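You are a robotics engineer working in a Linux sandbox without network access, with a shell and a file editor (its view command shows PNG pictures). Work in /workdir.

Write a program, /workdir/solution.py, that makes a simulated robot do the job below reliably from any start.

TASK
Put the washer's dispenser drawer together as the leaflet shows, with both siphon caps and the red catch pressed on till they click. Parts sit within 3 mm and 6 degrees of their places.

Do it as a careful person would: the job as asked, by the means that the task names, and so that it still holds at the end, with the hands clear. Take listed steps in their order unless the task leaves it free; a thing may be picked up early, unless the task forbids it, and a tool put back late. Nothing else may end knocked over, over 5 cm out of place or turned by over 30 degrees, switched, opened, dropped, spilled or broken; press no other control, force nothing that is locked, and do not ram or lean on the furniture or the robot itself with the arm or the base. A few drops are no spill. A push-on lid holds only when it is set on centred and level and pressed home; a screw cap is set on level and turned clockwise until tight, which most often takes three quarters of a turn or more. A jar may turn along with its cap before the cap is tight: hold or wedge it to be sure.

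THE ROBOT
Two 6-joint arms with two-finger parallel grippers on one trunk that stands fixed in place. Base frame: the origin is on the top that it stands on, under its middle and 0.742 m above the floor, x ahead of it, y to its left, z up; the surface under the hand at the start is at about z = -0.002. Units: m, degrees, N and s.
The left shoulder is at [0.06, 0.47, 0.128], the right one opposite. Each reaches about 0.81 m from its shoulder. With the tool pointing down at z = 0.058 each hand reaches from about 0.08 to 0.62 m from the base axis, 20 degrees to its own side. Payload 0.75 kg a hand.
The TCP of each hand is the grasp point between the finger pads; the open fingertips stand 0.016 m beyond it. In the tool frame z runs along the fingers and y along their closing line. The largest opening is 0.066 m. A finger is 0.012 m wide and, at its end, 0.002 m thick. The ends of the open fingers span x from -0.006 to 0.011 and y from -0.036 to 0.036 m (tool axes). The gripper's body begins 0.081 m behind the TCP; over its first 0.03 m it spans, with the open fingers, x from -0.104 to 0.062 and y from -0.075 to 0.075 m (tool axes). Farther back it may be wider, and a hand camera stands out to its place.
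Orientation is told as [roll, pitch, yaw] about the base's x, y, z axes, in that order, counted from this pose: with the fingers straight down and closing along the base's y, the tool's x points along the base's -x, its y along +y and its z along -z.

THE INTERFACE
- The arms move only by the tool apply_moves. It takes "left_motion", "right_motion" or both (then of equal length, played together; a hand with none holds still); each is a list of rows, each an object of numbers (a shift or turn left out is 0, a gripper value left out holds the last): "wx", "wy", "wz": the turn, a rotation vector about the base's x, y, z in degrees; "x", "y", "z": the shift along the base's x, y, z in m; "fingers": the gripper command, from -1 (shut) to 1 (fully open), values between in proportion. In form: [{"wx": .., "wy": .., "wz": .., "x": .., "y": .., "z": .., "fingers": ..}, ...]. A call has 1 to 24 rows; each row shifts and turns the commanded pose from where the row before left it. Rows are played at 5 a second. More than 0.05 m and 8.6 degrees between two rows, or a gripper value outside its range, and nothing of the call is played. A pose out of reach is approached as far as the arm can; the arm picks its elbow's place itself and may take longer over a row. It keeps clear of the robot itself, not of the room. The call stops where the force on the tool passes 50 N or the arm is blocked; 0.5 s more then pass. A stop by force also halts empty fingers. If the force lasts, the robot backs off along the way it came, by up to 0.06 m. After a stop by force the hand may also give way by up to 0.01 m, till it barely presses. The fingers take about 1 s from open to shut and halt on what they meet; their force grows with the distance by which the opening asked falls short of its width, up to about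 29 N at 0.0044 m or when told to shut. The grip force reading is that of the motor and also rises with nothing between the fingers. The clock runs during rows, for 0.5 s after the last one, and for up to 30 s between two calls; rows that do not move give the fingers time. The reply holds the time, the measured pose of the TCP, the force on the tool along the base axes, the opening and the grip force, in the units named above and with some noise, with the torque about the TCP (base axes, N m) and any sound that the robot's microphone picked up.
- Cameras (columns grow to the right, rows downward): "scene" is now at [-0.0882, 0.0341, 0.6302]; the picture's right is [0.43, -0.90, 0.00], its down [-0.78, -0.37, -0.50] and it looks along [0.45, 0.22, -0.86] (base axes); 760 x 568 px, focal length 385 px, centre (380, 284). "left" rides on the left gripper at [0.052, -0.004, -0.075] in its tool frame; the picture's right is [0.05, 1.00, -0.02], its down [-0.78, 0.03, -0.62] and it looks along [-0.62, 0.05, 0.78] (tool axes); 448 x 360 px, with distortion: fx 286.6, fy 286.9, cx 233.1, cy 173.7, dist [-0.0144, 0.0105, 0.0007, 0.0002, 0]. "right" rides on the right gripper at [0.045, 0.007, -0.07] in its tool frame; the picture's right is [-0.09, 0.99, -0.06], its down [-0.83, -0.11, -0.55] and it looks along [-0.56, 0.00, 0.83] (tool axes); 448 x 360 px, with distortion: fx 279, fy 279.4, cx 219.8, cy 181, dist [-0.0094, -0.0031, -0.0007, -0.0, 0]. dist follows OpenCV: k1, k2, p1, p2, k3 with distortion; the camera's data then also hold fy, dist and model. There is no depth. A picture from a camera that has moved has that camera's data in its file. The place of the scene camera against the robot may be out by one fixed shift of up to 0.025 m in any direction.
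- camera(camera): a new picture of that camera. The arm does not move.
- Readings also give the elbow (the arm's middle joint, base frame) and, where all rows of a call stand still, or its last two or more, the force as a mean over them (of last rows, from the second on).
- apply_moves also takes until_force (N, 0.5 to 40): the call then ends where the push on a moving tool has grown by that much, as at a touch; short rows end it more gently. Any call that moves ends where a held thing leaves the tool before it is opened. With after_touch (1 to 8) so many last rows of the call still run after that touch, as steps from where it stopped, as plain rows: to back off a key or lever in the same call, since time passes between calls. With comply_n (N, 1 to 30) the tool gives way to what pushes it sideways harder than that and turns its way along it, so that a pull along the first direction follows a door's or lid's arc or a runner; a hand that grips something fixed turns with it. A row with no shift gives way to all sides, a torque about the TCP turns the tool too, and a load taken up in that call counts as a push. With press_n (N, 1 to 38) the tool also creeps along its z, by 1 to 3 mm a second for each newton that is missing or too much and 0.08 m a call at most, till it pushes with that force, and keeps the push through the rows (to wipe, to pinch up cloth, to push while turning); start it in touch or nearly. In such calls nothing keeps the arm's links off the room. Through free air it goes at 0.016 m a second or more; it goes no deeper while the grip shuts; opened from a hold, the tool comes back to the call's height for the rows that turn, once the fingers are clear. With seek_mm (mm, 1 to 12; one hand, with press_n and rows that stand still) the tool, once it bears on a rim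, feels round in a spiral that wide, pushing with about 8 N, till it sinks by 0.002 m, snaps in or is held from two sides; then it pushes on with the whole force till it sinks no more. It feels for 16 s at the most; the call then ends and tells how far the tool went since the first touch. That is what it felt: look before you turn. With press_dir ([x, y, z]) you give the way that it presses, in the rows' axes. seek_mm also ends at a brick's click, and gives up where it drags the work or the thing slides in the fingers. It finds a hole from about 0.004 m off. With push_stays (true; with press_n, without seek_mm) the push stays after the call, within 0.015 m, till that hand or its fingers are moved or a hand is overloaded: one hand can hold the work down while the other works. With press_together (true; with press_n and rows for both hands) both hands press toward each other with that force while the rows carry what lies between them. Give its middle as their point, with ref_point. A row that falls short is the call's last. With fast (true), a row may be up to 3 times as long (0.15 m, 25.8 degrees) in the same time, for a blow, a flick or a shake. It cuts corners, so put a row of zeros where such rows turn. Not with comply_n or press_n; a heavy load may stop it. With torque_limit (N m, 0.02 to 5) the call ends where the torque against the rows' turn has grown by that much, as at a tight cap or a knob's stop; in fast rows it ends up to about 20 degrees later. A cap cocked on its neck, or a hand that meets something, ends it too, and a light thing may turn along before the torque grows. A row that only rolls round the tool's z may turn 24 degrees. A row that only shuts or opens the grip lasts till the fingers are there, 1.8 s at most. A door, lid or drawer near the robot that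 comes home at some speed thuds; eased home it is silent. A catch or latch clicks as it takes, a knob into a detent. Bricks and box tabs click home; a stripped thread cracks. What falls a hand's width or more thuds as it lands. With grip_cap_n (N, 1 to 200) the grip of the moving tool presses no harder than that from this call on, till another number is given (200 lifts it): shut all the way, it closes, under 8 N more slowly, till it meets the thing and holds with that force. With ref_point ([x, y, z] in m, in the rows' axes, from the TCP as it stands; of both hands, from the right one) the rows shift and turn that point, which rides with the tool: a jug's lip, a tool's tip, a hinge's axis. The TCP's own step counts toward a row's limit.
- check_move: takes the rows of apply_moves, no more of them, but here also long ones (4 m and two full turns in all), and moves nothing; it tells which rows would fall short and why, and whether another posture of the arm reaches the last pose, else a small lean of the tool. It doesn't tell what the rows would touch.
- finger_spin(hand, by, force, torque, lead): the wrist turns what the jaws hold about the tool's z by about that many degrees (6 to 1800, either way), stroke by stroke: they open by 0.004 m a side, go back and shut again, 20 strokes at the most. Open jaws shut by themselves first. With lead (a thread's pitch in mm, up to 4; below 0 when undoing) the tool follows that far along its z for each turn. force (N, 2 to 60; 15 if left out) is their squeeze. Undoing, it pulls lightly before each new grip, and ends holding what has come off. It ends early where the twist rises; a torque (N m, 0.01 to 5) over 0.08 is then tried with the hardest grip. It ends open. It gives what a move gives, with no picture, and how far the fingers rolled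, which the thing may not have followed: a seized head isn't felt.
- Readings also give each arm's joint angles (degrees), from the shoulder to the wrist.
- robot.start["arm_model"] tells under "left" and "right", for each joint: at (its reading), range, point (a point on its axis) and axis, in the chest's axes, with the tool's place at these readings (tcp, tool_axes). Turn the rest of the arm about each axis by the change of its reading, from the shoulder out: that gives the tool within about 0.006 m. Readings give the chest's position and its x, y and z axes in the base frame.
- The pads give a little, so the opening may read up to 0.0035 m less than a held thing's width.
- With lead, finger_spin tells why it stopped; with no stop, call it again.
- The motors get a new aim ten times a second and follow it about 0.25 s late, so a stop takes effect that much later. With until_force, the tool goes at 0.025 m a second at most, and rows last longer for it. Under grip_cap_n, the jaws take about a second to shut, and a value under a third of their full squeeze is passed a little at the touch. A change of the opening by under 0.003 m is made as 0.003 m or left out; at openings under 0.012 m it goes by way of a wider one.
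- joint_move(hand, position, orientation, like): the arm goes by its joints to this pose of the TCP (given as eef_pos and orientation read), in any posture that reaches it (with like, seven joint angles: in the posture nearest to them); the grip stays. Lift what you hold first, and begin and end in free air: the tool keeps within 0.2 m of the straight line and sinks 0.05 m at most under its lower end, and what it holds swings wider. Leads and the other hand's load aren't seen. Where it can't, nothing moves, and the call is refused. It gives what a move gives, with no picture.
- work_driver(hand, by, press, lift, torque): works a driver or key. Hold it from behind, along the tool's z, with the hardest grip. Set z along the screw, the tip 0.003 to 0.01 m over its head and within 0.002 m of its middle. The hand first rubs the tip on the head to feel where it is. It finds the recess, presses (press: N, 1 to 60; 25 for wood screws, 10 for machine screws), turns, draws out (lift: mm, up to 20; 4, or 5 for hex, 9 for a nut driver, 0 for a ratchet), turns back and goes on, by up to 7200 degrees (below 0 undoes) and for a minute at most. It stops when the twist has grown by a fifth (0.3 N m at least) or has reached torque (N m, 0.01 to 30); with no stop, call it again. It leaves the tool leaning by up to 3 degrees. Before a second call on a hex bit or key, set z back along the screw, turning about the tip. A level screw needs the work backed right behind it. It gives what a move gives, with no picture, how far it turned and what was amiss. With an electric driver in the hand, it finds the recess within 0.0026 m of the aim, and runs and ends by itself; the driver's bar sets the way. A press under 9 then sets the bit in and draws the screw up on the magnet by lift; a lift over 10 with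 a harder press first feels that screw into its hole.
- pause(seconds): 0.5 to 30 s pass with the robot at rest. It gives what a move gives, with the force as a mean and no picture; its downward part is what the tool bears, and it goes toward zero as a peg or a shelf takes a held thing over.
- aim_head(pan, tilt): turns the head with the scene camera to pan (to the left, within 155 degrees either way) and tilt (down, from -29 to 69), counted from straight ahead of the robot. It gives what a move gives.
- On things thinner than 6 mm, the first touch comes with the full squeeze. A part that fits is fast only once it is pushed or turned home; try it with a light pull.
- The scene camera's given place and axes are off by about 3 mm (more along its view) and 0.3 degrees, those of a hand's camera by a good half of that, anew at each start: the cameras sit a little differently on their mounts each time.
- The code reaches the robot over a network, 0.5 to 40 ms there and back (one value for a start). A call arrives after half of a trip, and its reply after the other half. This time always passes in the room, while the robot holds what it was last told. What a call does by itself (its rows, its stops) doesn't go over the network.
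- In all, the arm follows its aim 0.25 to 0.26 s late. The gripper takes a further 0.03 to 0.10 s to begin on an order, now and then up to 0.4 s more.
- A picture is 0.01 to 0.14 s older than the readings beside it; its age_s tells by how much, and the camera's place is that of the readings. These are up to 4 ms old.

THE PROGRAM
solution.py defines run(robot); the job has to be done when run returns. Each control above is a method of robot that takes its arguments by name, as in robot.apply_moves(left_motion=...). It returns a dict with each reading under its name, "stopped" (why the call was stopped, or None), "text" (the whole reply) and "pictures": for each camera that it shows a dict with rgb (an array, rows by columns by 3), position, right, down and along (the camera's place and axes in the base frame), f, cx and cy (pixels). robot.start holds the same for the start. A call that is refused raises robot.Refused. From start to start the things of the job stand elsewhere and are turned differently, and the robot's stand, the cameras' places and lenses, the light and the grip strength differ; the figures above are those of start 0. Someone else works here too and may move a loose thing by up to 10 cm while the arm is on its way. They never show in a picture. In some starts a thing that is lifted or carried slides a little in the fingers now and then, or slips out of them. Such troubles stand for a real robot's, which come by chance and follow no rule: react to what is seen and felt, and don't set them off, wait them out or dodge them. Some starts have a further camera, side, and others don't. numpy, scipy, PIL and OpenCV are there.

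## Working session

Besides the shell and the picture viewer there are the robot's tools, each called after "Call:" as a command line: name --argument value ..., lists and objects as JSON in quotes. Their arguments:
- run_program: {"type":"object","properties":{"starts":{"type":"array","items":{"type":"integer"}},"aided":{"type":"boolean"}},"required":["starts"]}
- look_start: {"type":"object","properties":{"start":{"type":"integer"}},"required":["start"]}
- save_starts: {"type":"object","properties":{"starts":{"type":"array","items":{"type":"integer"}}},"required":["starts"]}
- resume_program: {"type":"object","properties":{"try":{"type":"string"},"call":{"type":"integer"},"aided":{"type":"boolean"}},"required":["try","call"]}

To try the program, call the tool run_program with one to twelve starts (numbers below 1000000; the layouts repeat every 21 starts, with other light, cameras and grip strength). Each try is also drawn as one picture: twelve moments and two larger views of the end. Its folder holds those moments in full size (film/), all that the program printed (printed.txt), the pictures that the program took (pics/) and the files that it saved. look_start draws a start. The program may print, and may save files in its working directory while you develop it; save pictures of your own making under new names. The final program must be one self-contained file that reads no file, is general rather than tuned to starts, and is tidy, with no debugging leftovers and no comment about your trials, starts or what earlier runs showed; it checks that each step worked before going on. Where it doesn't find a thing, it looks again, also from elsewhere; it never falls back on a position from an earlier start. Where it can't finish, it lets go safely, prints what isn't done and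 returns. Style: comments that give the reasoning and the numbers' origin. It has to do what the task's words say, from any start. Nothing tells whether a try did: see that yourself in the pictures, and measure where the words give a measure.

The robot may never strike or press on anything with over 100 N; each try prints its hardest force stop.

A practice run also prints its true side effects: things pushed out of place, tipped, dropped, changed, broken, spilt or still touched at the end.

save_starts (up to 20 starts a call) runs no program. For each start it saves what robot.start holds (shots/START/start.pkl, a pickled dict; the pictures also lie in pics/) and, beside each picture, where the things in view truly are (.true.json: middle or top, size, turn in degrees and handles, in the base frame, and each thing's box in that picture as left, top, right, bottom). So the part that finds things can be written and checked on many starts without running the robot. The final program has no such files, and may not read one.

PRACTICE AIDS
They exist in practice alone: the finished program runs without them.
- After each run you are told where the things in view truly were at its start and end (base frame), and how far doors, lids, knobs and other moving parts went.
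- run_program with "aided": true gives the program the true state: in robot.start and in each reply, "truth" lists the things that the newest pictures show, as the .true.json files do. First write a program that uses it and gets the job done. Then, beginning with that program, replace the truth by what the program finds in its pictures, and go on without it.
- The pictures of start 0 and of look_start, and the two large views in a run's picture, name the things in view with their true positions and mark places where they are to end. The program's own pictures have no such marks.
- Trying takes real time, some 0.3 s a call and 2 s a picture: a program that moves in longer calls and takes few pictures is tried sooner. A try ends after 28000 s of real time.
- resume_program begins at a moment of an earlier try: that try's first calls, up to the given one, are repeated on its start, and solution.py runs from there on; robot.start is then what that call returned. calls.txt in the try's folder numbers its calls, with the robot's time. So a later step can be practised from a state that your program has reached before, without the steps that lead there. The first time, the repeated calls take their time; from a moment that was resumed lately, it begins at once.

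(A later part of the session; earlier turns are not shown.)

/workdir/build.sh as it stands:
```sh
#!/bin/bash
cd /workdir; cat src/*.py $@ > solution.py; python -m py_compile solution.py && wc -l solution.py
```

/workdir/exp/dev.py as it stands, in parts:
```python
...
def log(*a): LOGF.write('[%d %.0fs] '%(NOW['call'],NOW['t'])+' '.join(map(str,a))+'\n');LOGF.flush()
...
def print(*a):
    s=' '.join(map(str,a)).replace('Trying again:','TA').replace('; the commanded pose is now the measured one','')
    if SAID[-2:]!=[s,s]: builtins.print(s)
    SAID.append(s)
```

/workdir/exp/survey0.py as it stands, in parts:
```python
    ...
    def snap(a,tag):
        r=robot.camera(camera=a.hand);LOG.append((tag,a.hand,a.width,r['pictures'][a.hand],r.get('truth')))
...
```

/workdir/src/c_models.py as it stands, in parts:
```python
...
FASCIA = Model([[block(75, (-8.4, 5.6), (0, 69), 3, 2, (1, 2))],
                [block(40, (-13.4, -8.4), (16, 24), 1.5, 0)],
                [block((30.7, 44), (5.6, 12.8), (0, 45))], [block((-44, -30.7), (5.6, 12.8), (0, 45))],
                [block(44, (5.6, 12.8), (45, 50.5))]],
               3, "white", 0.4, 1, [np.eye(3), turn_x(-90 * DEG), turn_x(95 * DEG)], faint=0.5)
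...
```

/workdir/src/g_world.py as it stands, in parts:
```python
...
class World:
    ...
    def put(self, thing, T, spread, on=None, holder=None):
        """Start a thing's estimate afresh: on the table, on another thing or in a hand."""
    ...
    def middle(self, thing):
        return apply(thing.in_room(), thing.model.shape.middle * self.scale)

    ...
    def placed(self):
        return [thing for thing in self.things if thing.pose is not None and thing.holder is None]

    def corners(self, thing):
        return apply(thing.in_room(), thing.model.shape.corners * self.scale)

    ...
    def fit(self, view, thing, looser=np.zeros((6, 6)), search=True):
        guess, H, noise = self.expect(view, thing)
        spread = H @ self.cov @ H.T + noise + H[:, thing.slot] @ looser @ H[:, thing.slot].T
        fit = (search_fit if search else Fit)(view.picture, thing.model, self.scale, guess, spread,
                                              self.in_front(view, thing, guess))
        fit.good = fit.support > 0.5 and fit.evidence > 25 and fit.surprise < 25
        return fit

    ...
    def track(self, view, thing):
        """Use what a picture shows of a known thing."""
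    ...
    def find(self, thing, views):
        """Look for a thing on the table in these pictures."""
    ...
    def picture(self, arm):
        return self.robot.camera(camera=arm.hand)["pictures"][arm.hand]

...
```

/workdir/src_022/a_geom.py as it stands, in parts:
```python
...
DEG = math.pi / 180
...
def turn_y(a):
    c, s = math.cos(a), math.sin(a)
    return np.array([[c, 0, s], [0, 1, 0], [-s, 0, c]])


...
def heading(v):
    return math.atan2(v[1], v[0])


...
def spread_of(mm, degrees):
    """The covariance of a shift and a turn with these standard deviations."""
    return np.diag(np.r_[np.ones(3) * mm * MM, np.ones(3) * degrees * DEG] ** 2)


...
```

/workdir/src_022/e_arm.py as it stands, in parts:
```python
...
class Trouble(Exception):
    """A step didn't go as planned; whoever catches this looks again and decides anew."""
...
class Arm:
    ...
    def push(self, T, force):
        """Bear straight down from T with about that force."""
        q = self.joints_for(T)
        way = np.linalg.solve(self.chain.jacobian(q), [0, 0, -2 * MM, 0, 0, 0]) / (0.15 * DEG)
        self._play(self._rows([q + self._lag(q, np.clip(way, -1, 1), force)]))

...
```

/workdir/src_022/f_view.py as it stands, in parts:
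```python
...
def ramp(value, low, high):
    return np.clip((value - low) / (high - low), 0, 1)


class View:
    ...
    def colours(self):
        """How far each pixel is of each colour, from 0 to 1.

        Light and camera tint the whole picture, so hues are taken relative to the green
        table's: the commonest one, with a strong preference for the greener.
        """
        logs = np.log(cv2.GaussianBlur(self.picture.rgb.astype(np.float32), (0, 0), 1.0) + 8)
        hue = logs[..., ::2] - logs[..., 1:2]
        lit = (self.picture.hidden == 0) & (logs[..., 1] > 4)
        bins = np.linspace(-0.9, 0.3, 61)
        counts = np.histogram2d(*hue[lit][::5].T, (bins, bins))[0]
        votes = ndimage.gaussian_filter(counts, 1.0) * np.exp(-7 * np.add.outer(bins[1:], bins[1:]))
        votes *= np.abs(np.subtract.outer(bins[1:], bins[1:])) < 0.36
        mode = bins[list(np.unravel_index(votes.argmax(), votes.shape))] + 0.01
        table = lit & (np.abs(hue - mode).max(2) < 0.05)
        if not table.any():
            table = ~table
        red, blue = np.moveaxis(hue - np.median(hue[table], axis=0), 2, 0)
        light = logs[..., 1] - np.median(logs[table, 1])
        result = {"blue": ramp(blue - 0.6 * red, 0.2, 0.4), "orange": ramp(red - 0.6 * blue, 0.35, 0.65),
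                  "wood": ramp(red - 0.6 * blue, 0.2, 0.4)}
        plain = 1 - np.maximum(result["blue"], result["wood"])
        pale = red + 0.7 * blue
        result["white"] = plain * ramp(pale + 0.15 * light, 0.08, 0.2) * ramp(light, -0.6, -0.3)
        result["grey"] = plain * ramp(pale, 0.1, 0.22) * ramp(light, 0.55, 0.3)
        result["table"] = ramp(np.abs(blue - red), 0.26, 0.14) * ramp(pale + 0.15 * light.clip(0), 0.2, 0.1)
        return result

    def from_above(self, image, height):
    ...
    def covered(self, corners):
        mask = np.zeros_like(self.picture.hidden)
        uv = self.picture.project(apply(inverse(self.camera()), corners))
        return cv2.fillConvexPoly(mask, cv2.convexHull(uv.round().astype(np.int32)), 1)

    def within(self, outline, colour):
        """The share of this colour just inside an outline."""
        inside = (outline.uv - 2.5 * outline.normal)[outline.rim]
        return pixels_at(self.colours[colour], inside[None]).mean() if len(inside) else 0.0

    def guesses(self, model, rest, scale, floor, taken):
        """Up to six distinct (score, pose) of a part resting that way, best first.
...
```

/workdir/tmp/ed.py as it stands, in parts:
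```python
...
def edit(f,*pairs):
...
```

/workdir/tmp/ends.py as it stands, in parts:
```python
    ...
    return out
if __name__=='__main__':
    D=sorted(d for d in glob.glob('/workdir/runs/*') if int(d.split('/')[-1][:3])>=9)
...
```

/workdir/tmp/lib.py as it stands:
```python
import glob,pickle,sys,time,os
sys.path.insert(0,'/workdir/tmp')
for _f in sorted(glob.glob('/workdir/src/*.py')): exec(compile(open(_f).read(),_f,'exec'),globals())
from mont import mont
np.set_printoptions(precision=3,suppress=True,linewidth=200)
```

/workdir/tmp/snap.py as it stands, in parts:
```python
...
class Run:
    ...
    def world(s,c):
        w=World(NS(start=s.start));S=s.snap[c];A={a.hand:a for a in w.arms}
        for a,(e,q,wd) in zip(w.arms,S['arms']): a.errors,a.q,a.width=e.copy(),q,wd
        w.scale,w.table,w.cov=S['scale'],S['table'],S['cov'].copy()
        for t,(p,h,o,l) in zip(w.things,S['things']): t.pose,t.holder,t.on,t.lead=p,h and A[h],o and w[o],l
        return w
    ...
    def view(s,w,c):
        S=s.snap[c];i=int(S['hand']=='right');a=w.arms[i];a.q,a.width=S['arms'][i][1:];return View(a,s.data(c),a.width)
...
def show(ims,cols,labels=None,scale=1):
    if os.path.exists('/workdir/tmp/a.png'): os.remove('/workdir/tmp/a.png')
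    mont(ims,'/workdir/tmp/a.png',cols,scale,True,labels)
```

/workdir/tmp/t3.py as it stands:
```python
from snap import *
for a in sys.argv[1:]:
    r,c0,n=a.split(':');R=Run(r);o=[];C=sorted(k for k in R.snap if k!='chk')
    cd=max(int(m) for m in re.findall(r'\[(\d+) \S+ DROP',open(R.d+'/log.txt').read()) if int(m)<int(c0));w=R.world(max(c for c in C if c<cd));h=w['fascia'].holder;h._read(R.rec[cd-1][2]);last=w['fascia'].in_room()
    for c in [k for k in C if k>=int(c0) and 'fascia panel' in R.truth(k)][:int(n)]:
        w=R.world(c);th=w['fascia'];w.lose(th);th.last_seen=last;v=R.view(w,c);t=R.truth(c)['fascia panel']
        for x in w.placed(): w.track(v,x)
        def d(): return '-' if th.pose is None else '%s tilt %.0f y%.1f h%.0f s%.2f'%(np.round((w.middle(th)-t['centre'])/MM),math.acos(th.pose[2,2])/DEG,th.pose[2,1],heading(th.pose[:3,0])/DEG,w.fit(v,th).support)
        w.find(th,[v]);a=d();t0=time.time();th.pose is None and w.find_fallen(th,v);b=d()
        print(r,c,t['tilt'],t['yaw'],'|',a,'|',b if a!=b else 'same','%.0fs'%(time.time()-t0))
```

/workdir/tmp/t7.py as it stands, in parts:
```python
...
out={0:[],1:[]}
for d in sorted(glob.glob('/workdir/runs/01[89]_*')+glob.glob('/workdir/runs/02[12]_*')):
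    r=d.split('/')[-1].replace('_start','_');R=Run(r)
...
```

View /workdir/tmp/a.png

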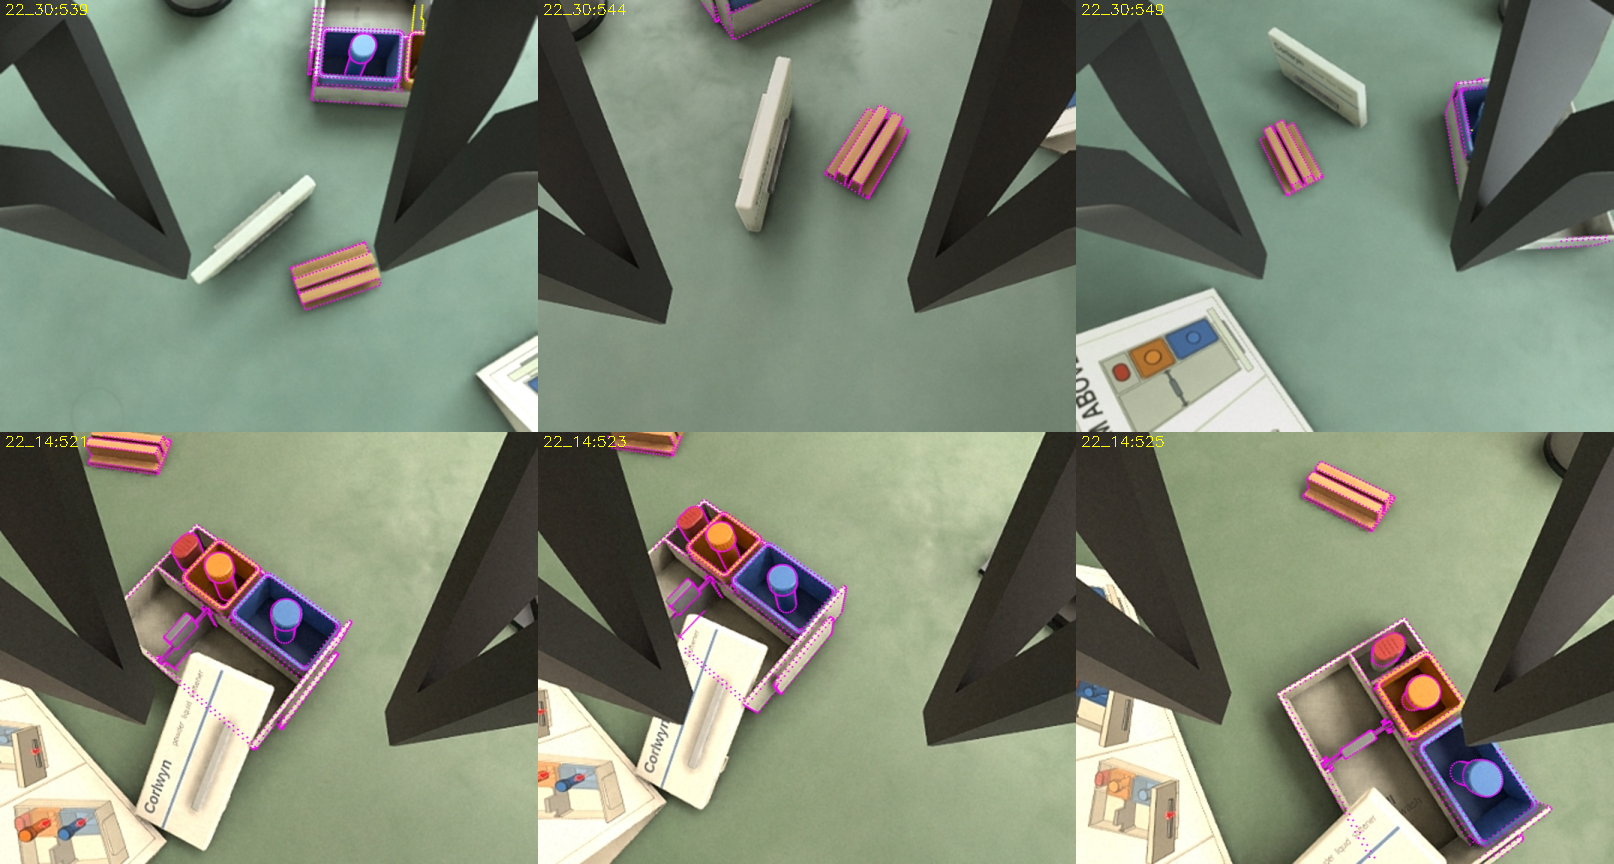

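```bash
cd /workdir/tmp && export OMP_NUM_THREADS=1 OPENBLAS_NUM_THREADS=1; cat > t8.py <<'E'
from snap import *
R=Run('22_30');ims=[]
for c in (539,544,549):
    w=R.world(c);v=R.view(w,c);th=w['fascia']
    for x in w.placed(): w.track(v,x)
    taken=cv2.dilate(sum(v.covered(w.corners(o)) for o in w.placed()),np.ones((7,7)))>0
    for score,T in v.guesses(FASCIA,np.eye(3),w.scale,w.table,taken):
        w.put(th,T,spread_of((6,6,.3),(.3,.3,10)));f=w.fit(v,th,search=False)
        print(c,'%.2f'%score,T[:2,3],'%.0f'%(heading(T[:3,0])/DEG),'%.2f %.0f %.0f'%(f.support,f.evidence,f.surprise),'%.2f'%v.within(f.outline,'table'))
    ims.append(np.uint8(np.dstack([v.colours['white'],v.colours['table'],v.colours['white']])*255))
show(ims,3,None,1)
E
python t8.py
```

```text
539 0.61 [ 0.314 -0.054] 110 0.93 245 0 0.37
539 0.61 [ 0.312 -0.054] -70 0.55 173 1 0.39
539 0.52 [ 0.318 -0.086] -80 0.51 153 1 0.44
539 0.35 [ 0.298 -0.028] -60 0.33 110 2 0.44
539 0.31 [ 0.3   -0.028] 120 0.46 124 4 0.60
544 0.51 [ 0.314 -0.056] 110 0.77 234 0 0.50
544 0.47 [ 0.314 -0.052] -70 0.50 197 0 0.58
544 0.45 [ 0.308 -0.042] 100 0.55 166 2 0.54
549 0.49 [0.61  0.102] 170 0.38 93 1 0.01
549 0.46 [0.612 0.1  ] -10 0.39 140 1 0.12
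549 0.44 [0.546 0.174] -80 0.43 129 2 0.03
549 0.43 [0.586 0.11 ] -20 0.44 168 1 0.26
549 0.42 [0.586 0.11 ] 160 0.26 79 3 0.30
549 0.40 [0.548 0.17 ] 100 0.18 75 1 0.18
```

View /workdir/tmp/a.png

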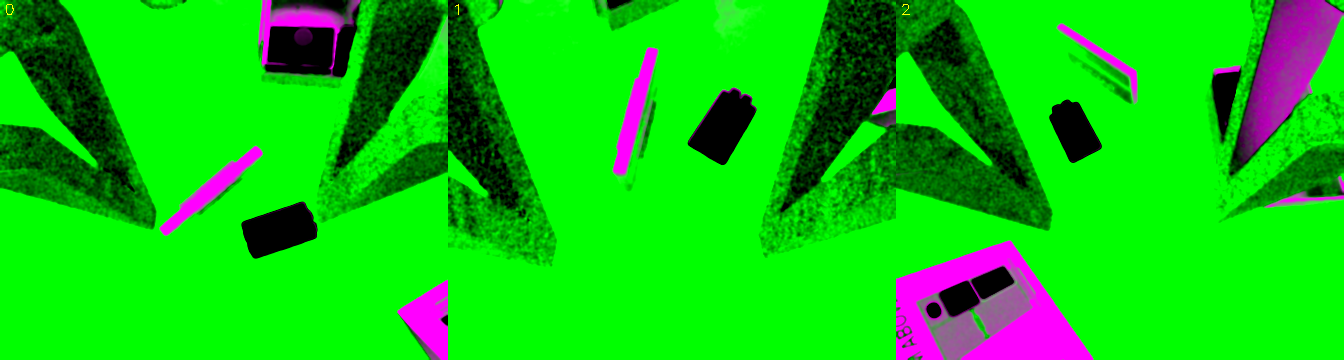

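```bash
cd /workdir/tmp && export OMP_NUM_THREADS=1 OPENBLAS_NUM_THREADS=1; cat > t9.py <<'E'
from snap import *
from multiprocessing import Pool
# every survey / inspection picture: would a single-picture search have found each thing?
def job(d):
    r=d.split('/')[-1].replace('_start','_');R=Run(r);C=sorted(k for k in R.snap if k!='chk');L=open(R.d+'/log.txt').read()
    c1=int(re.search(r'\[(\d+) \S+ PICK',L)[1]);cw=next(k for k in C if k>c1);out=[]
    for c in [k for k in C if k<=c1][:10]:
        w=R.world(cw);v=R.view(w,c)
        for th in w.things:
            if th.name not in NAMES or th.pose is None or th.on: continue
            f=w.fit(v,th)
            if f.share>.75 and f.support>.4:
                w2=R.world(cw);v2=R.view(w2,c);t2=w2[th.name];w2.find(t2,[v2])
                ok=0 if t2.pose is None else 1 if np.linalg.norm(w2.middle(t2)-w.middle(th))<.015 else -1
                out.append((r,c,th.name,ok,f.support,f.evidence,v.within(f.outline,'table')))
            elif f.share<.1 and NEG:
                w2=R.world(cw);v2=R.view(w2,c);t2=w2[th.name];w2.find(t2,[v2])
                if t2.pose is not None: out.append((r,c,th.name,-2,0,0,0))
    return out
NAMES=sys.argv[1].split(',');NEG=1
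if __name__=='__main__':
    ds={d.split('_start')[1]:d for d in sorted(glob.glob('/workdir/runs/01[6789]_*')+glob.glob('/workdir/runs/02[12]_*'))}
    O=sum(Pool(2).map(job,list(ds.values())),[]);pickle.dump(O,open('t9.pkl','wb'))
    for n in NAMES:
        o=[x for x in O if x[2]==n];print(n,len(ds),collections.Counter(x[3] for x in o))
        for x in o:
            if x[3]!=1: print('  ',x[0],x[1],x[3],'%.2f %.0f %.2f'%x[4:])
E
time python t9.py fascia,drawer,gate
```

```text
fascia 24 Counter({1: 39, 0: 11})
   022_19 30 0 0.74 254 0.00
   018_9 32 0 0.77 255 0.16
   018_5 28 0 0.75 255 0.42
   021_7 15 0 0.69 130 0.29
   021_7 32 0 0.85 241 0.23
   022_14 28 0 0.76 204 0.30
   022_22 20 0 0.75 193 0.44
   022_30 30 0 0.83 362 0.41
   022_30 32 0 0.83 383 0.55
   022_30 34 0 0.80 315 0.47
   022_34 30 0 0.72 230 0.01
drawer 24 Counter({1: 52, 0: 6})
   021_12 32 0 0.51 451 0.00
   018_5 13 0 0.79 934 0.02
   018_5 32 0 0.57 500 0.11
   022_14 32 0 0.67 668 0.32
   022_30 15 0 0.69 554 0.63
   022_30 32 0 0.81 918 0.41
gate 24 Counter()
real	0m53.327s
user	1m42.002s
sys	0m0.523s
```

```bash
cd /workdir/tmp && export OMP_NUM_THREADS=1 OPENBLAS_NUM_THREADS=1; cat > t10.py <<'E'
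from snap import *
ims=[];src=open('/workdir/src/f_view.py').read().replace('        return result\n','        result.update(pale=pale,light=light,red=red,blue=blue)\n        return result\n',1);exec(src,globals());import snap;snap.View=View
for r,c in (('22_30',549),('22_30',32),('22_30',15),('18_5',28),('22_22',20),('21_7',32),('22_19',30),('22_34',30)):
    R=Run(r);w=R.world(c);v=R.view(w,c);k=v.colours
    ims+=[v.picture.rgb[:,:,::-1],cv2.applyColorMap(np.uint8(ramp(k['pale'],-.1,.3)*255),cv2.COLORMAP_JET)]
show(ims,4,None,.85)
E
python t10.py
```

```text
(no output)
```

View /workdir/tmp/a.png

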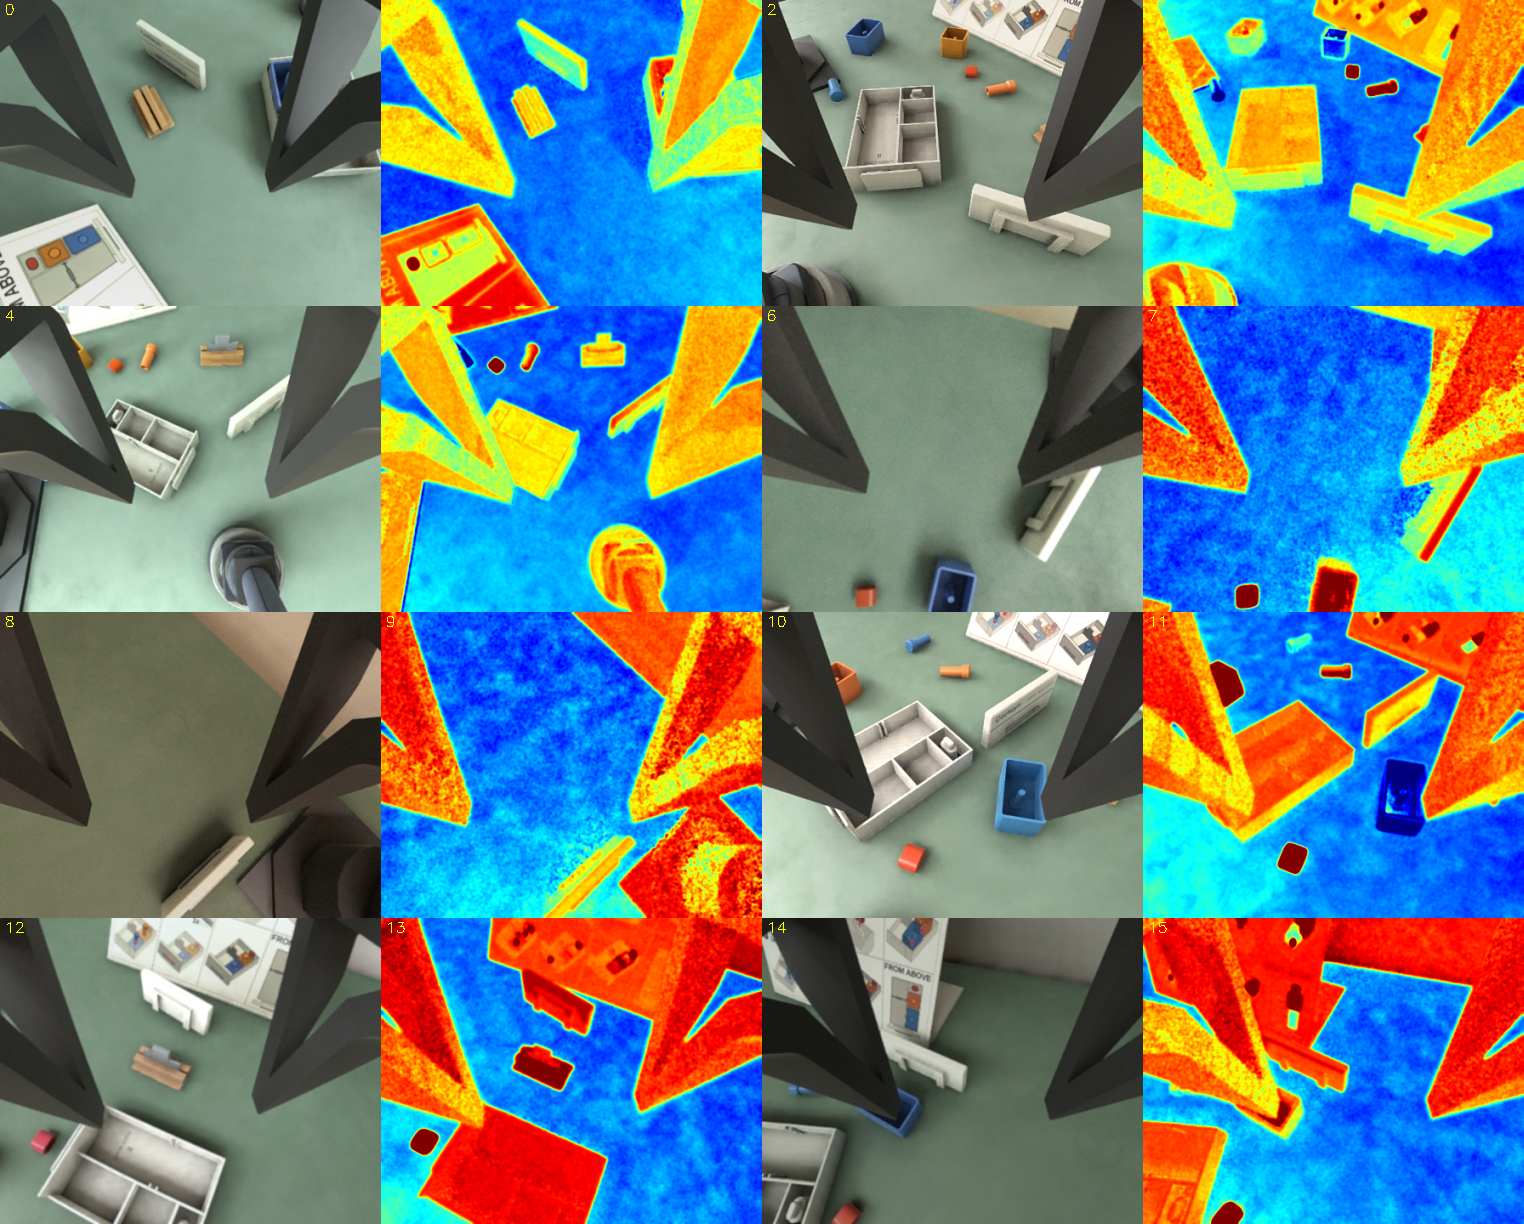

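```bash
cd /workdir/tmp && export OMP_NUM_THREADS=1 OPENBLAS_NUM_THREADS=1; cat > e2.py <<'E'
from ed import edit
edit('f','''        pale = red + 0.7 * blue
''','''        pale = red + 0.7 * blue
        # The black fingers show how far from the table's hue a colourless thing is in this picture.
        pale *= 0.26 / np.clip(np.median(pale[self.picture.hidden > 0]), 0.16, 0.26)
''')
edit('g','''                        if fit.good and merit > best[0] and view.within(fit.outline, "table") < 0.3:
                            best''','''                        # White sides mirror the table's green, which a long, clear outline outweighs.
                        green = 0.3 + 0.4 * ramp(fit.support, 0.6, 0.8) * ramp(fit.evidence, 100, 200)
                        if fit.good and merit > best[0] and view.within(fit.outline, "table") < green:
                            best''',
'''        self.alarms = 0  # how often a picture has failed to show it since it was last put somewhere
''','','''thing.holder, thing.alarms = T, on, holder, 0''','''thing.holder = T, on, holder''',
'''@ turn_y(chance.normal(0, 8 * DEG))''','''@ turn_y(chance.laplace(0, 10 * DEG))''')
edit('k',('''        """If this picture takes in the thing's place''','''            raise Trouble("the %s isn't where'''),'''        """If this picture takes in the thing's place, it has to show the thing there. After three
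        false alarms the view is taken to be at fault, and the closer inspections are trusted."""
        if thing in view.missed and self.alarms < 3:
            thing.doubted, self.alarms = True, self.alarms + 1
''','''    @staticmethod
    def confirm(thing, view):''','''    def confirm(self, thing, view):''','''whether it needs another grip to go in
''','''whether it needs another grip to go in
        self.alarms = 0         # how often a thing has seemed to be gone since one was last let go
''','''        arm = carry.arm
        arm.push(''','''        arm, self.alarms = carry.arm, 0
        arm.push(''')
E
cat ed.py; python e2.py; grep -n "def confirm" -A8 ../src/k_task.py;  python t9.py fascia,drawer
```

```text
import glob
def edit(f,*pairs):
    p=glob.glob('/workdir/src/%s_*.py'%f)[0] if len(f)==1 else '/workdir/'+f;s=open(p).read()
    for a,b in zip(pairs[::2],pairs[1::2]):
        if isinstance(a,tuple):
            i=s.index(a[0]);j=s.index(a[1],i+1) if a[1] else len(s);s=s[:i]+b+s[j:]
        else:
            assert s.count(a)==1,(s.count(a),a);s=s.replace(a,b)
    open(p,'w').write(s)
217:    def confirm(self, thing, view):
218-        """If this picture takes in the thing's place, it has to show the thing there. After three
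219-        false alarms the view is taken to be at fault, and the closer inspections are trusted."""
220-        if thing in view.missed and self.alarms < 3:
221-            thing.doubted, self.alarms = True, self.alarms + 1
222-            raise Trouble("the %s isn't where it was" % thing.name)
223-
224-    # Handling them
225-
fascia 24 Counter({1: 47, 0: 3})
   022_19 30 0 0.74 254 0.00
   021_7 15 0 0.69 130 0.17
   022_34 30 0 0.72 230 0.00
drawer 24 Counter({1: 55, 0: 3})
   021_12 32 0 0.51 451 0.00
   018_5 32 0 0.57 500 0.03
   021_17 30 0 0.57 591 0.02
```

```bash
cd /workdir/tmp && export OMP_NUM_THREADS=1 OPENBLAS_NUM_THREADS=1; python t9.py "catch,bleach cap,softener cap,bleach insert,softener insert,block" | cut -c1-80; python t3.py 22_14:521:2 22_30:539:3; cd .. && ./build.sh exp/dev.py
```

```text
catch 24 Counter({1: 74, 0: 7})
   021_12 11 0 0.60 45 0.00
   022_19 34 0 0.85 44 0.00
   018_4 30 0 0.79 47 0.00
   018_4 32 0 0.79 51 0.00
   018_13 28 0 0.80 48 0.00
   019_2 11 0 0.63 44 0.00
   022_34 13 0 0.58 47 0.00
bleach cap 24 Counter({1: 81, 0: 7})
   022_18 11 0 0.79 100 0.00
   022_18 32 0 0.52 47 0.00
   018_10 30 0 0.83 43 0.00
   019_15 30 0 0.76 44 0.00
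   019_15 32 0 0.90 59 0.00
   019_6 30 0 0.43 27 0.00
   019_6 32 0 0.54 45 0.00
softener cap 24 Counter({1: 85, 0: 3})
   018_3 30 0 0.81 52 0.00
   019_6 30 0 0.71 50 0.00
   021_17 30 0 0.75 72 0.00
bleach insert 24 Counter({1: 74, 0: 3})
   019_15 32 0 0.64 148 0.00
   018_3 30 0 0.57 96 0.00
   021_16 3 0 0.63 162 0.00
softener insert 24 Counter({1: 89, 0: 1})
   018_3 30 0 0.71 169 0.00
block 24 Counter({1: 64, 0: 3})
   022_19 34 0 0.60 99 0.00
   021_16 35 0 0.45 85 0.03
   022_30 15 0 0.72 119 0.00
22_14 521 90 -161.0 | - | [-1.  7. -1.] tilt 90 y-0.9 h20 s0.82 26s
22_14 523 90 -161.0 | - | same 22s
22_30 539 0 107.0 | [-2. -1.  0.] tilt 0 y0.0 h107 s0.93 | same 0s
22_30 544 0 107.0 | [-2. -0.  1.] tilt 0 y0.0 h107 s0.77 | same 0s
22_30 547 0 107.0 | - | same 9s
2376 solution.py
```

Call:
run_program --starts '[20,22,105,106,107,108,109,110,111,112,113,114]' --aided true

```text
start 20: the program ran to its end; ended at 711 s after 593 calls; force stops 0; side effects: none; picture: runs/023_start20/film.png
truly, at the start (base frame, m): dispenser drawer middle [0.226, 0.1, 0.022], turned 107.0 degrees; softener insert middle [0.462, 0.161, 0.017], turned 86.0 degrees; bleach insert middle [0.445, 0.285, 0.017], turned 129.0 degrees; liquid gate middle [0.351, -0.054, 0.026], turned 76.0 degrees; fascia panel middle [0.183, -0.11, 0.029], turned 3.0 degrees; softener siphon cap middle [0.332, 0.317, 0.003], turned 175.0 degrees; bleach siphon cap middle [0.42, 0.093, 0.003], turned 12.0 degrees; release catch middle [0.284, 0.235, 0.002], turned -39.0 degrees; slotted block middle [0.351, -0.054, 0.003], turned -104.0 degrees; dispenser drawer leaflet middle [0.638, 0.127, 0.13], turned -87.0 degrees; descaler sachets box middle [0.62, 0.718, 0.071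], turned -96.0 degrees
truly, at the end (base frame, m): dispenser drawer middle [0.224, 0.098, 0.022], turned 108.0 degrees; softener insert middle [0.255, 0.145, 0.021], turned 108.0 degrees; bleach insert middle [0.182, 0.123, 0.021], turned -162.0 degrees; liquid gate middle [0.209, 0.061, 0.024], turned -72.0 degrees; fascia panel middle [0.326, 0.131, 0.032], turned 108.0 degrees; softener siphon cap middle [0.255, 0.145, 0.034], turned 4.0 degrees; bleach siphon cap middle [0.182, 0.123, 0.034], turned 149.0 degrees; release catch middle [0.135, 0.108, 0.036], turned -72.0 degrees
snaps 3 thuds 0
VERDICT ok

start 22: the program ran to its end; ended at 708 s after 613 calls; force stops 0; side effects: none; picture: runs/023_start22/film.png
truly, at the start (base frame, m): dispenser drawer middle [0.267, 0.098, 0.021], turned 64.0 degrees; softener insert middle [0.438, 0.11, 0.017], turned -50.0 degrees; bleach insert middle [0.372, 0.321, 0.017], turned 44.0 degrees; liquid gate middle [0.22, -0.083, 0.025], turned 77.0 degrees; fascia panel middle [0.212, -0.337, 0.027], turned 89.0 degrees; softener siphon cap middle [0.235, 0.269, 0.005], turned 105.0 degrees; bleach siphon cap middle [0.42, 0.218, 0.005], turned 77.0 degrees; release catch middle [0.357, -0.051, 0.004], turned 117.0 degrees; slotted block middle [0.22, -0.083, 0.005], turned -103.0 degrees; dispenser drawer leaflet middle [0.625, -0.009, 0.122], turned -83.0 degrees; descaler sachets box middle [0.607, 0.558, 0.079], turned -118.0 degrees
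truly, at the end (base frame, m): dispenser drawer middle [0.27, 0.093, 0.021], turned 63.0 degrees; softener insert middle [0.319, 0.103, 0.02], turned -117.0 degrees; bleach insert middle [0.259, 0.133, 0.02], turned -27.0 degrees; liquid gate middle [0.239, 0.079, 0.023], turned -116.0 degrees; fascia panel middle [0.354, 0.052, 0.03], turned 63.0 degrees; softener siphon cap middle [0.319, 0.103, 0.031], turned 59.0 degrees; bleach siphon cap middle [0.259, 0.133, 0.031], turned 64.0 degrees; release catch middle [0.222, 0.152, 0.033], turned 62.0 degrees; descaler sachets box middle [0.607, 0.558, 0.079], turned -118.0 degrees; slotted block middle [0.22, -0.083, 0.005], turned -103.0 degrees
snaps 3 thuds 0
VERDICT ok

start 105: the program ran to its end; ended at 684 s after 583 calls; force stops 0; side effects: none; picture: runs/023_start105/film.png
truly, at the start (base frame, m): dispenser drawer middle [0.152, 0.225, 0.026], turned 25.0 degrees; softener insert middle [0.35, 0.165, 0.021], turned -172.0 degrees; bleach insert middle [0.355, 0.329, 0.021], turned 147.0 degrees; liquid gate middle [0.249, -0.031, 0.031], turned 117.0 degrees; fascia panel middle [0.299, -0.131, 0.033], turned -179.0 degrees; softener siphon cap middle [0.296, 0.489, 0.009], turned -176.0 degrees; bleach siphon cap middle [0.209, 0.501, 0.009], turned 54.0 degrees; release catch middle [0.158, -0.06, 0.007], turned -137.0 degrees; descaler sachets box middle [0.55, 0.7, 0.06], turned 160.0 degrees; dispenser drawer leaflet middle [0.542, 0.132, 0.125], turned -95.0 degrees
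truly, at the end (base frame, m): dispenser drawer middle [0.153, 0.221, 0.026], turned 25.0 degrees; softener insert middle [0.202, 0.197, 0.025], turned 25.0 degrees; bleach insert middle [0.172, 0.263, 0.025], turned -155.0 degrees; liquid gate middle [0.117, 0.23, 0.028], turned -155.0 degrees; fascia panel middle [0.196, 0.13, 0.036], turned 25.0 degrees; softener siphon cap middle [0.202, 0.197, 0.038], turned 24.0 degrees; bleach siphon cap middle [0.172, 0.263, 0.038], turned -152.0 degrees; release catch middle [0.152, 0.305, 0.04], turned -155.0 degrees; descaler sachets box middle [0.55, 0.7, 0.06], turned 160.0 degrees
snaps 3 thuds 0
VERDICT ok

start 106: the program ran to its end; ended at 701 s after 616 calls; force stops 0; side effects: none; picture: runs/023_start106/film.png
truly, at the start (base frame, m): dispenser drawer middle [0.267, 0.098, 0.021], turned 64.0 degrees; softener insert middle [0.438, 0.11, 0.017], turned -50.0 degrees; bleach insert middle [0.372, 0.321, 0.017], turned 44.0 degrees; liquid gate middle [0.22, -0.083, 0.025], turned 77.0 degrees; fascia panel middle [0.212, -0.337, 0.027], turned 89.0 degrees; softener siphon cap middle [0.235, 0.269, 0.005], turned 105.0 degrees; bleach siphon cap middle [0.42, 0.218, 0.005], turned 77.0 degrees; release catch middle [0.357, -0.051, 0.004], turned 117.0 degrees; slotted block middle [0.22, -0.083, 0.005], turned -103.0 degrees; dispenser drawer leaflet middle [0.625, -0.009, 0.122], turned -83.0 degrees; descaler sachets box middle [0.607, 0.558, 0.079], turned -118.0 degrees
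truly, at the end (base frame, m): dispenser drawer middle [0.274, 0.09, 0.021], turned 65.0 degrees; softener insert middle [0.322, 0.102, 0.02], turned -115.0 degrees; bleach insert middle [0.261, 0.13, 0.02], turned -25.0 degrees; liquid gate middle [0.243, 0.075, 0.023], turned -115.0 degrees; fascia panel middle [0.358, 0.051, 0.03], turned 65.0 degrees; softener siphon cap middle [0.322, 0.102, 0.031], turned 82.0 degrees; bleach siphon cap middle [0.261, 0.13, 0.031], turned 66.0 degrees; release catch middle [0.224, 0.148, 0.033], turned 65.0 degrees; descaler sachets box middle [0.607, 0.558, 0.079], turned -118.0 degrees; slotted block middle [0.22, -0.083, 0.005], turned -103.0 degrees
snaps 3 thuds 0
VERDICT ok

start 107: the program ran to its end; ended at 656 s after 552 calls; force stops 0; side effects: none; picture: runs/023_start107/film.png
truly, at the start (base frame, m): dispenser drawer middle [0.139, 0.144, 0.021], turned 164.0 degrees; softener insert middle [0.322, -0.007, 0.016], turned -166.0 degrees; bleach insert middle [0.188, 0.323, 0.016], turned 106.0 degrees; liquid gate middle [0.328, 0.369, 0.025], turned 29.0 degrees; fascia panel middle [0.208, -0.021, 0.028], turned -122.0 degrees; softener siphon cap middle [0.309, 0.204, 0.004], turned -117.0 degrees; bleach siphon cap middle [0.3, 0.119, 0.004], turned -23.0 degrees; release catch middle [0.333, 0.428, 0.002], turned 174.0 degrees; slotted block middle [0.329, 0.35, 0.003], turned -154.0 degrees; dispenser drawer leaflet middle [0.56, 0.205, 0.122], turned -85.0 degrees; descaler sachets box middle [0.504, 0.656, 0.077], turned -113.0 degrees
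truly, at the end (base frame, m): dispenser drawer middle [0.135, 0.134, 0.021], turned 163.0 degrees; softener insert middle [0.115, 0.183, 0.02], turned -17.0 degrees; bleach insert middle [0.094, 0.114, 0.02], turned -107.0 degrees; liquid gate middle [0.156, 0.103, 0.023], turned 163.0 degrees; fascia panel middle [0.165, 0.23, 0.031], turned 163.0 degrees; softener siphon cap middle [0.115, 0.183, 0.033], turned 161.0 degrees; bleach siphon cap middle [0.094, 0.114, 0.033], turned 162.0 degrees; release catch middle [0.081, 0.072, 0.035], turned -17.0 degrees; slotted block middle [0.329, 0.35, 0.003], turned -153.0 degrees; descaler sachets box middle [0.504, 0.656, 0.077], turned -113.0 degrees; dispenser drawer leaflet middle [0.56, 0.205, 0.122], turned -85.0 degrees
TA stopped in row 7 (left hand): the held thing left the tool
snaps 3 thuds 0
VERDICT ok

start 108: the program ran to its end; ended at 832 s after 683 calls; force stops 1, the hardest at 50 N; side effects: none; picture: runs/023_start108/film.png
truly, at the start (base frame, m): dispenser drawer middle [0.077, 0.145, 0.017], turned -99.0 degrees; softener insert middle [0.322, 0.264, 0.012], turned -91.0 degrees; bleach insert middle [0.183, 0.345, 0.012], turned 169.0 degrees; liquid gate middle [0.203, -0.02, 0.021], turned 95.0 degrees; fascia panel middle [0.231, -0.209, 0.024], turned -87.0 degrees; softener siphon cap middle [0.009, 0.298, 0.0], turned 166.0 degrees; bleach siphon cap middle [0.304, 0.069, 0.0], turned -38.0 degrees; release catch middle [0.437, -0.056, -0.001], turned 42.0 degrees; dispenser drawer leaflet middle [0.504, 0.297, 0.124], turned -100.0 degrees
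truly, at the end (base frame, m): dispenser drawer middle [0.077, 0.145, 0.017], turned -99.0 degrees; softener insert middle [0.033, 0.12, 0.016], turned 81.0 degrees; bleach insert middle [0.102, 0.108, 0.016], turned -99.0 degrees; liquid gate middle [0.104, 0.168, 0.019], turned -99.0 degrees; fascia panel middle [-0.017, 0.16, 0.026], turned -99.0 degrees; softener siphon cap middle [0.033, 0.12, 0.028], turned -10.0 degrees; bleach siphon cap middle [0.102, 0.108, 0.028], turned -54.0 degrees; release catch middle [0.144, 0.101, 0.03], turned -100.0 degrees; dispenser drawer leaflet middle [0.507, 0.297, 0.124], turned -99.0 degrees; descaler sachets box middle [0.562, 0.762, 0.076], turned -60.0 degrees
TA the drawer isn't where it was
TA the drawer isn't where it was
TA stopped in row 8 (left hand): the force on the tool passed its limit at 50 N (the readings are from after the stop) (hand on the other arm)
snaps 3 thuds 0
VERDICT ok

start 109: the program ran to its end; ended at 678 s after 587 calls; force stops 0; side effects: none; picture: runs/023_start109/film.png
truly, at the start (base frame, m): dispenser drawer middle [0.405, 0.186, 0.018], turned -84.0 degrees; softener insert middle [0.247, 0.269, 0.013], turned -105.0 degrees; bleach insert middle [0.219, 0.059, 0.013], turned 81.0 degrees; liquid gate middle [0.388, 0.034, 0.022], turned 89.0 degrees; fascia panel middle [0.172, -0.089, 0.024], turned 25.0 degrees; softener siphon cap middle [0.265, 0.144, 0.001], turned -62.0 degrees; bleach siphon cap middle [0.155, 0.28, 0.001], turned 69.0 degrees; release catch middle [0.04, 0.192, 0.0], turned 72.0 degrees; slotted block middle [0.388, 0.034, 0.0], turned -91.0 degrees; dispenser drawer leaflet middle [0.63, 0.188, 0.123], turned -83.0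 degrees
truly, at the end (base frame, m): dispenser drawer middle [0.411, 0.18, 0.018], turned -85.0 degrees; softener insert middle [0.374, 0.143, 0.017], turned 95.0 degrees; bleach insert middle [0.444, 0.149, 0.017], turned 95.0 degrees; liquid gate middle [0.431, 0.211, 0.02], turned 95.0 degrees; fascia panel middle [0.314, 0.171, 0.027], turned -85.0 degrees; softener siphon cap middle [0.374, 0.143, 0.029], turned 80.0 degrees; bleach siphon cap middle [0.444, 0.149, 0.029], turned 97.0 degrees; release catch middle [0.488, 0.154, 0.031], turned 95.0 degrees; descaler sachets box middle [0.539, 0.696, 0.025], turned -46.0 degrees
TA the drawer isn't where it was
snaps 3 thuds 0
VERDICT ok

start 110: the program ran to its end; ended at 755 s after 647 calls; force stops 0; side effects: none; picture: runs/023_start110/film.png
truly, at the start (base frame, m): dispenser drawer middle [0.434, 0.186, 0.028], turned 174.0 degrees; softener insert middle [0.297, -0.082, 0.023], turned 175.0 degrees; bleach insert middle [0.279, 0.455, 0.023], turned 116.0 degrees; liquid gate middle [0.229, 0.203, 0.032], turned -85.0 degrees; fascia panel middle [0.152, -0.233, 0.035], turned -117.0 degrees; softener siphon cap middle [0.242, 0.036, 0.009], turned 74.0 degrees; bleach siphon cap middle [0.363, 0.375, 0.009], turned 160.0 degrees; release catch middle [0.422, -0.059, 0.008], turned 10.0 degrees; slotted block middle [0.229, 0.203, 0.009], turned 95.0 degrees
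truly, at the end (base frame, m): dispenser drawer middle [0.445, 0.185, 0.028], turned 174.0 degrees; softener insert middle [0.414, 0.233, 0.027], turned -6.0 degrees; bleach insert middle [0.405, 0.156, 0.027], turned -96.0 degrees; liquid gate middle [0.472, 0.157, 0.03], turned -6.0 degrees; fascia panel middle [0.456, 0.29, 0.038], turned 174.0 degrees; softener siphon cap middle [0.414, 0.233, 0.04], turned -168.0 degrees; bleach siphon cap middle [0.405, 0.156, 0.04], turned -173.0 degrees; release catch middle [0.401, 0.109, 0.042], turned 174.0 degrees; slotted block middle [0.229, 0.203, 0.009], turned 95.0 degrees
snaps 3 thuds 0
VERDICT ok

start 111: the program ran to its end; ended at 651 s after 550 calls; force stops 0; side effects: none; picture: runs/023_start111/film.png
truly, at the start (base frame, m): dispenser drawer middle [0.272, 0.07, 0.023], turned -131.0 degrees; softener insert middle [0.382, 0.267, 0.018], turned 141.0 degrees; bleach insert middle [0.351, -0.108, 0.018], turned -100.0 degrees; liquid gate middle [0.45, 0.134, 0.027], turned 133.0 degrees; fascia panel middle [0.201, -0.125, 0.029], turned -167.0 degrees; softener siphon cap middle [0.246, 0.26, 0.007], turned 41.0 degrees; bleach siphon cap middle [0.203, 0.339, 0.007], turned -142.0 degrees; release catch middle [0.392, -0.311, 0.005], turned -148.0 degrees; slotted block middle [0.45, 0.134, 0.006], turned -47.0 degrees; dispenser drawer leaflet middle [0.64, 0.075, 0.128], turned -92.0 degrees; descaler sachets box middle [0.639, 0.54, 0.061], turned 150.0 degrees
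truly, at the end (base frame, m): dispenser drawer middle [0.28, 0.065, 0.023], turned -129.0 degrees; softener insert middle [0.231, 0.065, 0.022], turned -129.0 degrees; bleach insert middle [0.281, 0.023, 0.022], turned 51.0 degrees; liquid gate middle [0.314, 0.072, 0.025], turned -129.0 degrees; fascia panel middle [0.207, 0.124, 0.032], turned -129.0 degrees; softener siphon cap middle [0.231, 0.065, 0.033], turned 36.0 degrees; bleach siphon cap middle [0.281, 0.023, 0.033], turned 37.0 degrees; release catch middle [0.315, -0.003, 0.035], turned -129.0 degrees; descaler sachets box middle [0.639, 0.54, 0.061], turned 150.0 degrees; slotted block middle [0.45, 0.134, 0.006], turned -47.0 degrees
snaps 3 thuds 0
VERDICT ok

start 112: the program ran to its end; ended at 693 s after 606 calls; force stops 0; side effects: none; picture: runs/023_start112/film.png
truly, at the start (base frame, m): dispenser drawer middle [0.189, 0.167, 0.019], turned -100.0 degrees; softener insert middle [0.258, -0.004, 0.014], turned -61.0 degrees; bleach insert middle [0.245, 0.363, 0.014], turned 3.0 degrees; liquid gate middle [0.374, -0.067, 0.023], turned 82.0 degrees; fascia panel middle [0.388, 0.08, 0.026], turned -9.0 degrees; softener siphon cap middle [0.45, 0.368, 0.001], turned -3.0 degrees; bleach siphon cap middle [0.42, 0.241, 0.001], turned 124.0 degrees; release catch middle [0.116, 0.053, -0.001], turned 20.0 degrees; descaler sachets box middle [0.611, 0.653, 0.073], turned -105.0 degrees
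truly, at the end (base frame, m): dispenser drawer middle [0.192, 0.162, 0.019], turned -100.0 degrees; softener insert middle [0.144, 0.134, 0.018], turned 80.0 degrees; bleach insert middle [0.217, 0.122, 0.018], turned 170.0 degrees; liquid gate middle [0.222, 0.187, 0.021], turned 80.0 degrees; fascia panel middle [0.091, 0.179, 0.029], turned -100.0 degrees; softener siphon cap middle [0.144, 0.134, 0.03], turned -25.0 degrees; bleach siphon cap middle [0.217, 0.122, 0.03], turned 16.0 degrees; release catch middle [0.263, 0.115, 0.033], turned 81.0 degrees; descaler sachets box middle [0.611, 0.653, 0.073], turned -105.0 degrees; slotted block middle [0.374, -0.067, 0.0], turned -98.0 degrees
snaps 3 thuds 0
VERDICT ok

start 113: the program ran to its end; ended at 849 s after 705 calls; force stops 0; side effects: none; picture: runs/023_start113/film.png
truly, at the start (base frame, m): dispenser drawer middle [0.447, 0.187, 0.028], turned 47.0 degrees; softener insert middle [0.26, 0.245, 0.023], turned -63.0 degrees; bleach insert middle [0.234, 0.541, 0.023], turned -10.0 degrees; liquid gate middle [0.401, -0.057, 0.032], turned -119.0 degrees; fascia panel middle [0.148, -0.122, 0.034], turned -173.0 degrees; softener siphon cap middle [0.348, 0.511, 0.01], turned -23.0 degrees; bleach siphon cap middle [0.27, 0.117, 0.01], turned 62.0 degrees; release catch middle [0.289, -0.097, 0.008], turned 29.0 degrees; dispenser drawer leaflet middle [0.679, 0.217, 0.128], turned -91.0 degrees
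truly, at the end (base frame, m): dispenser drawer middle [0.429, 0.217, 0.028], turned 28.0 degrees; softener insert middle [0.48, 0.195, 0.027], turned 28.0 degrees; bleach insert middle [0.446, 0.26, 0.027], turned 118.0 degrees; liquid gate middle [0.393, 0.224, 0.03], turned -152.0 degrees; fascia panel middle [0.477, 0.126, 0.037], turned 28.0 degrees; softener siphon cap middle [0.48, 0.195, 0.039], turned 58.0 degrees; bleach siphon cap middle [0.446, 0.26, 0.039], turned -151.0 degrees; release catch middle [0.424, 0.301, 0.041], turned -153.0 degrees
TA the drawer isn't where it was
TA the drawer isn't where it was
snaps 3 thuds 0
VERDICT ok

start 114: the program ran to its end; ended at 709 s after 610 calls; force stops 0; side effects: none; picture: runs/023_start114/film.png
truly, at the start (base frame, m): dispenser drawer middle [0.193, 0.163, 0.02], turned -29.0 degrees; softener insert middle [0.266, 0.457, 0.015], turned -49.0 degrees; bleach insert middle [0.414, 0.322, 0.015], turned 130.0 degrees; liquid gate middle [0.397, 0.002, 0.023], turned 86.0 degrees; fascia panel middle [0.253, -0.058, 0.026], turned 125.0 degrees; softener siphon cap middle [0.15, 0.334, 0.003], turned 82.0 degrees; bleach siphon cap middle [0.404, 0.16, 0.003], turned 159.0 degrees; release catch middle [0.392, 0.234, 0.001], turned 49.0 degrees; slotted block middle [0.397, 0.002, 0.002], turned -94.0 degrees; dispenser drawer leaflet middle [0.602, 0.32, 0.124], turned -79.0 degrees
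truly, at the end (base frame, m): dispenser drawer middle [0.194, 0.163, 0.02], turned -30.0 degrees; softener insert middle [0.203, 0.112, 0.019], turned 150.0 degrees; bleach insert middle [0.237, 0.173, 0.019], turned 60.0 degrees; liquid gate middle [0.181, 0.197, 0.022], turned 150.0 degrees; fascia panel middle [0.146, 0.079, 0.029], turned -30.0 degrees; softener siphon cap middle [0.203, 0.112, 0.03], turned -14.0 degrees; bleach siphon cap middle [0.237, 0.173, 0.03], turned -15.0 degrees; release catch middle [0.259, 0.211, 0.032], turned -29.0 degrees; dispenser drawer leaflet middle [0.602, 0.32, 0.124], turned -79.0 degrees
snaps 3 thuds 0
VERDICT ok
```

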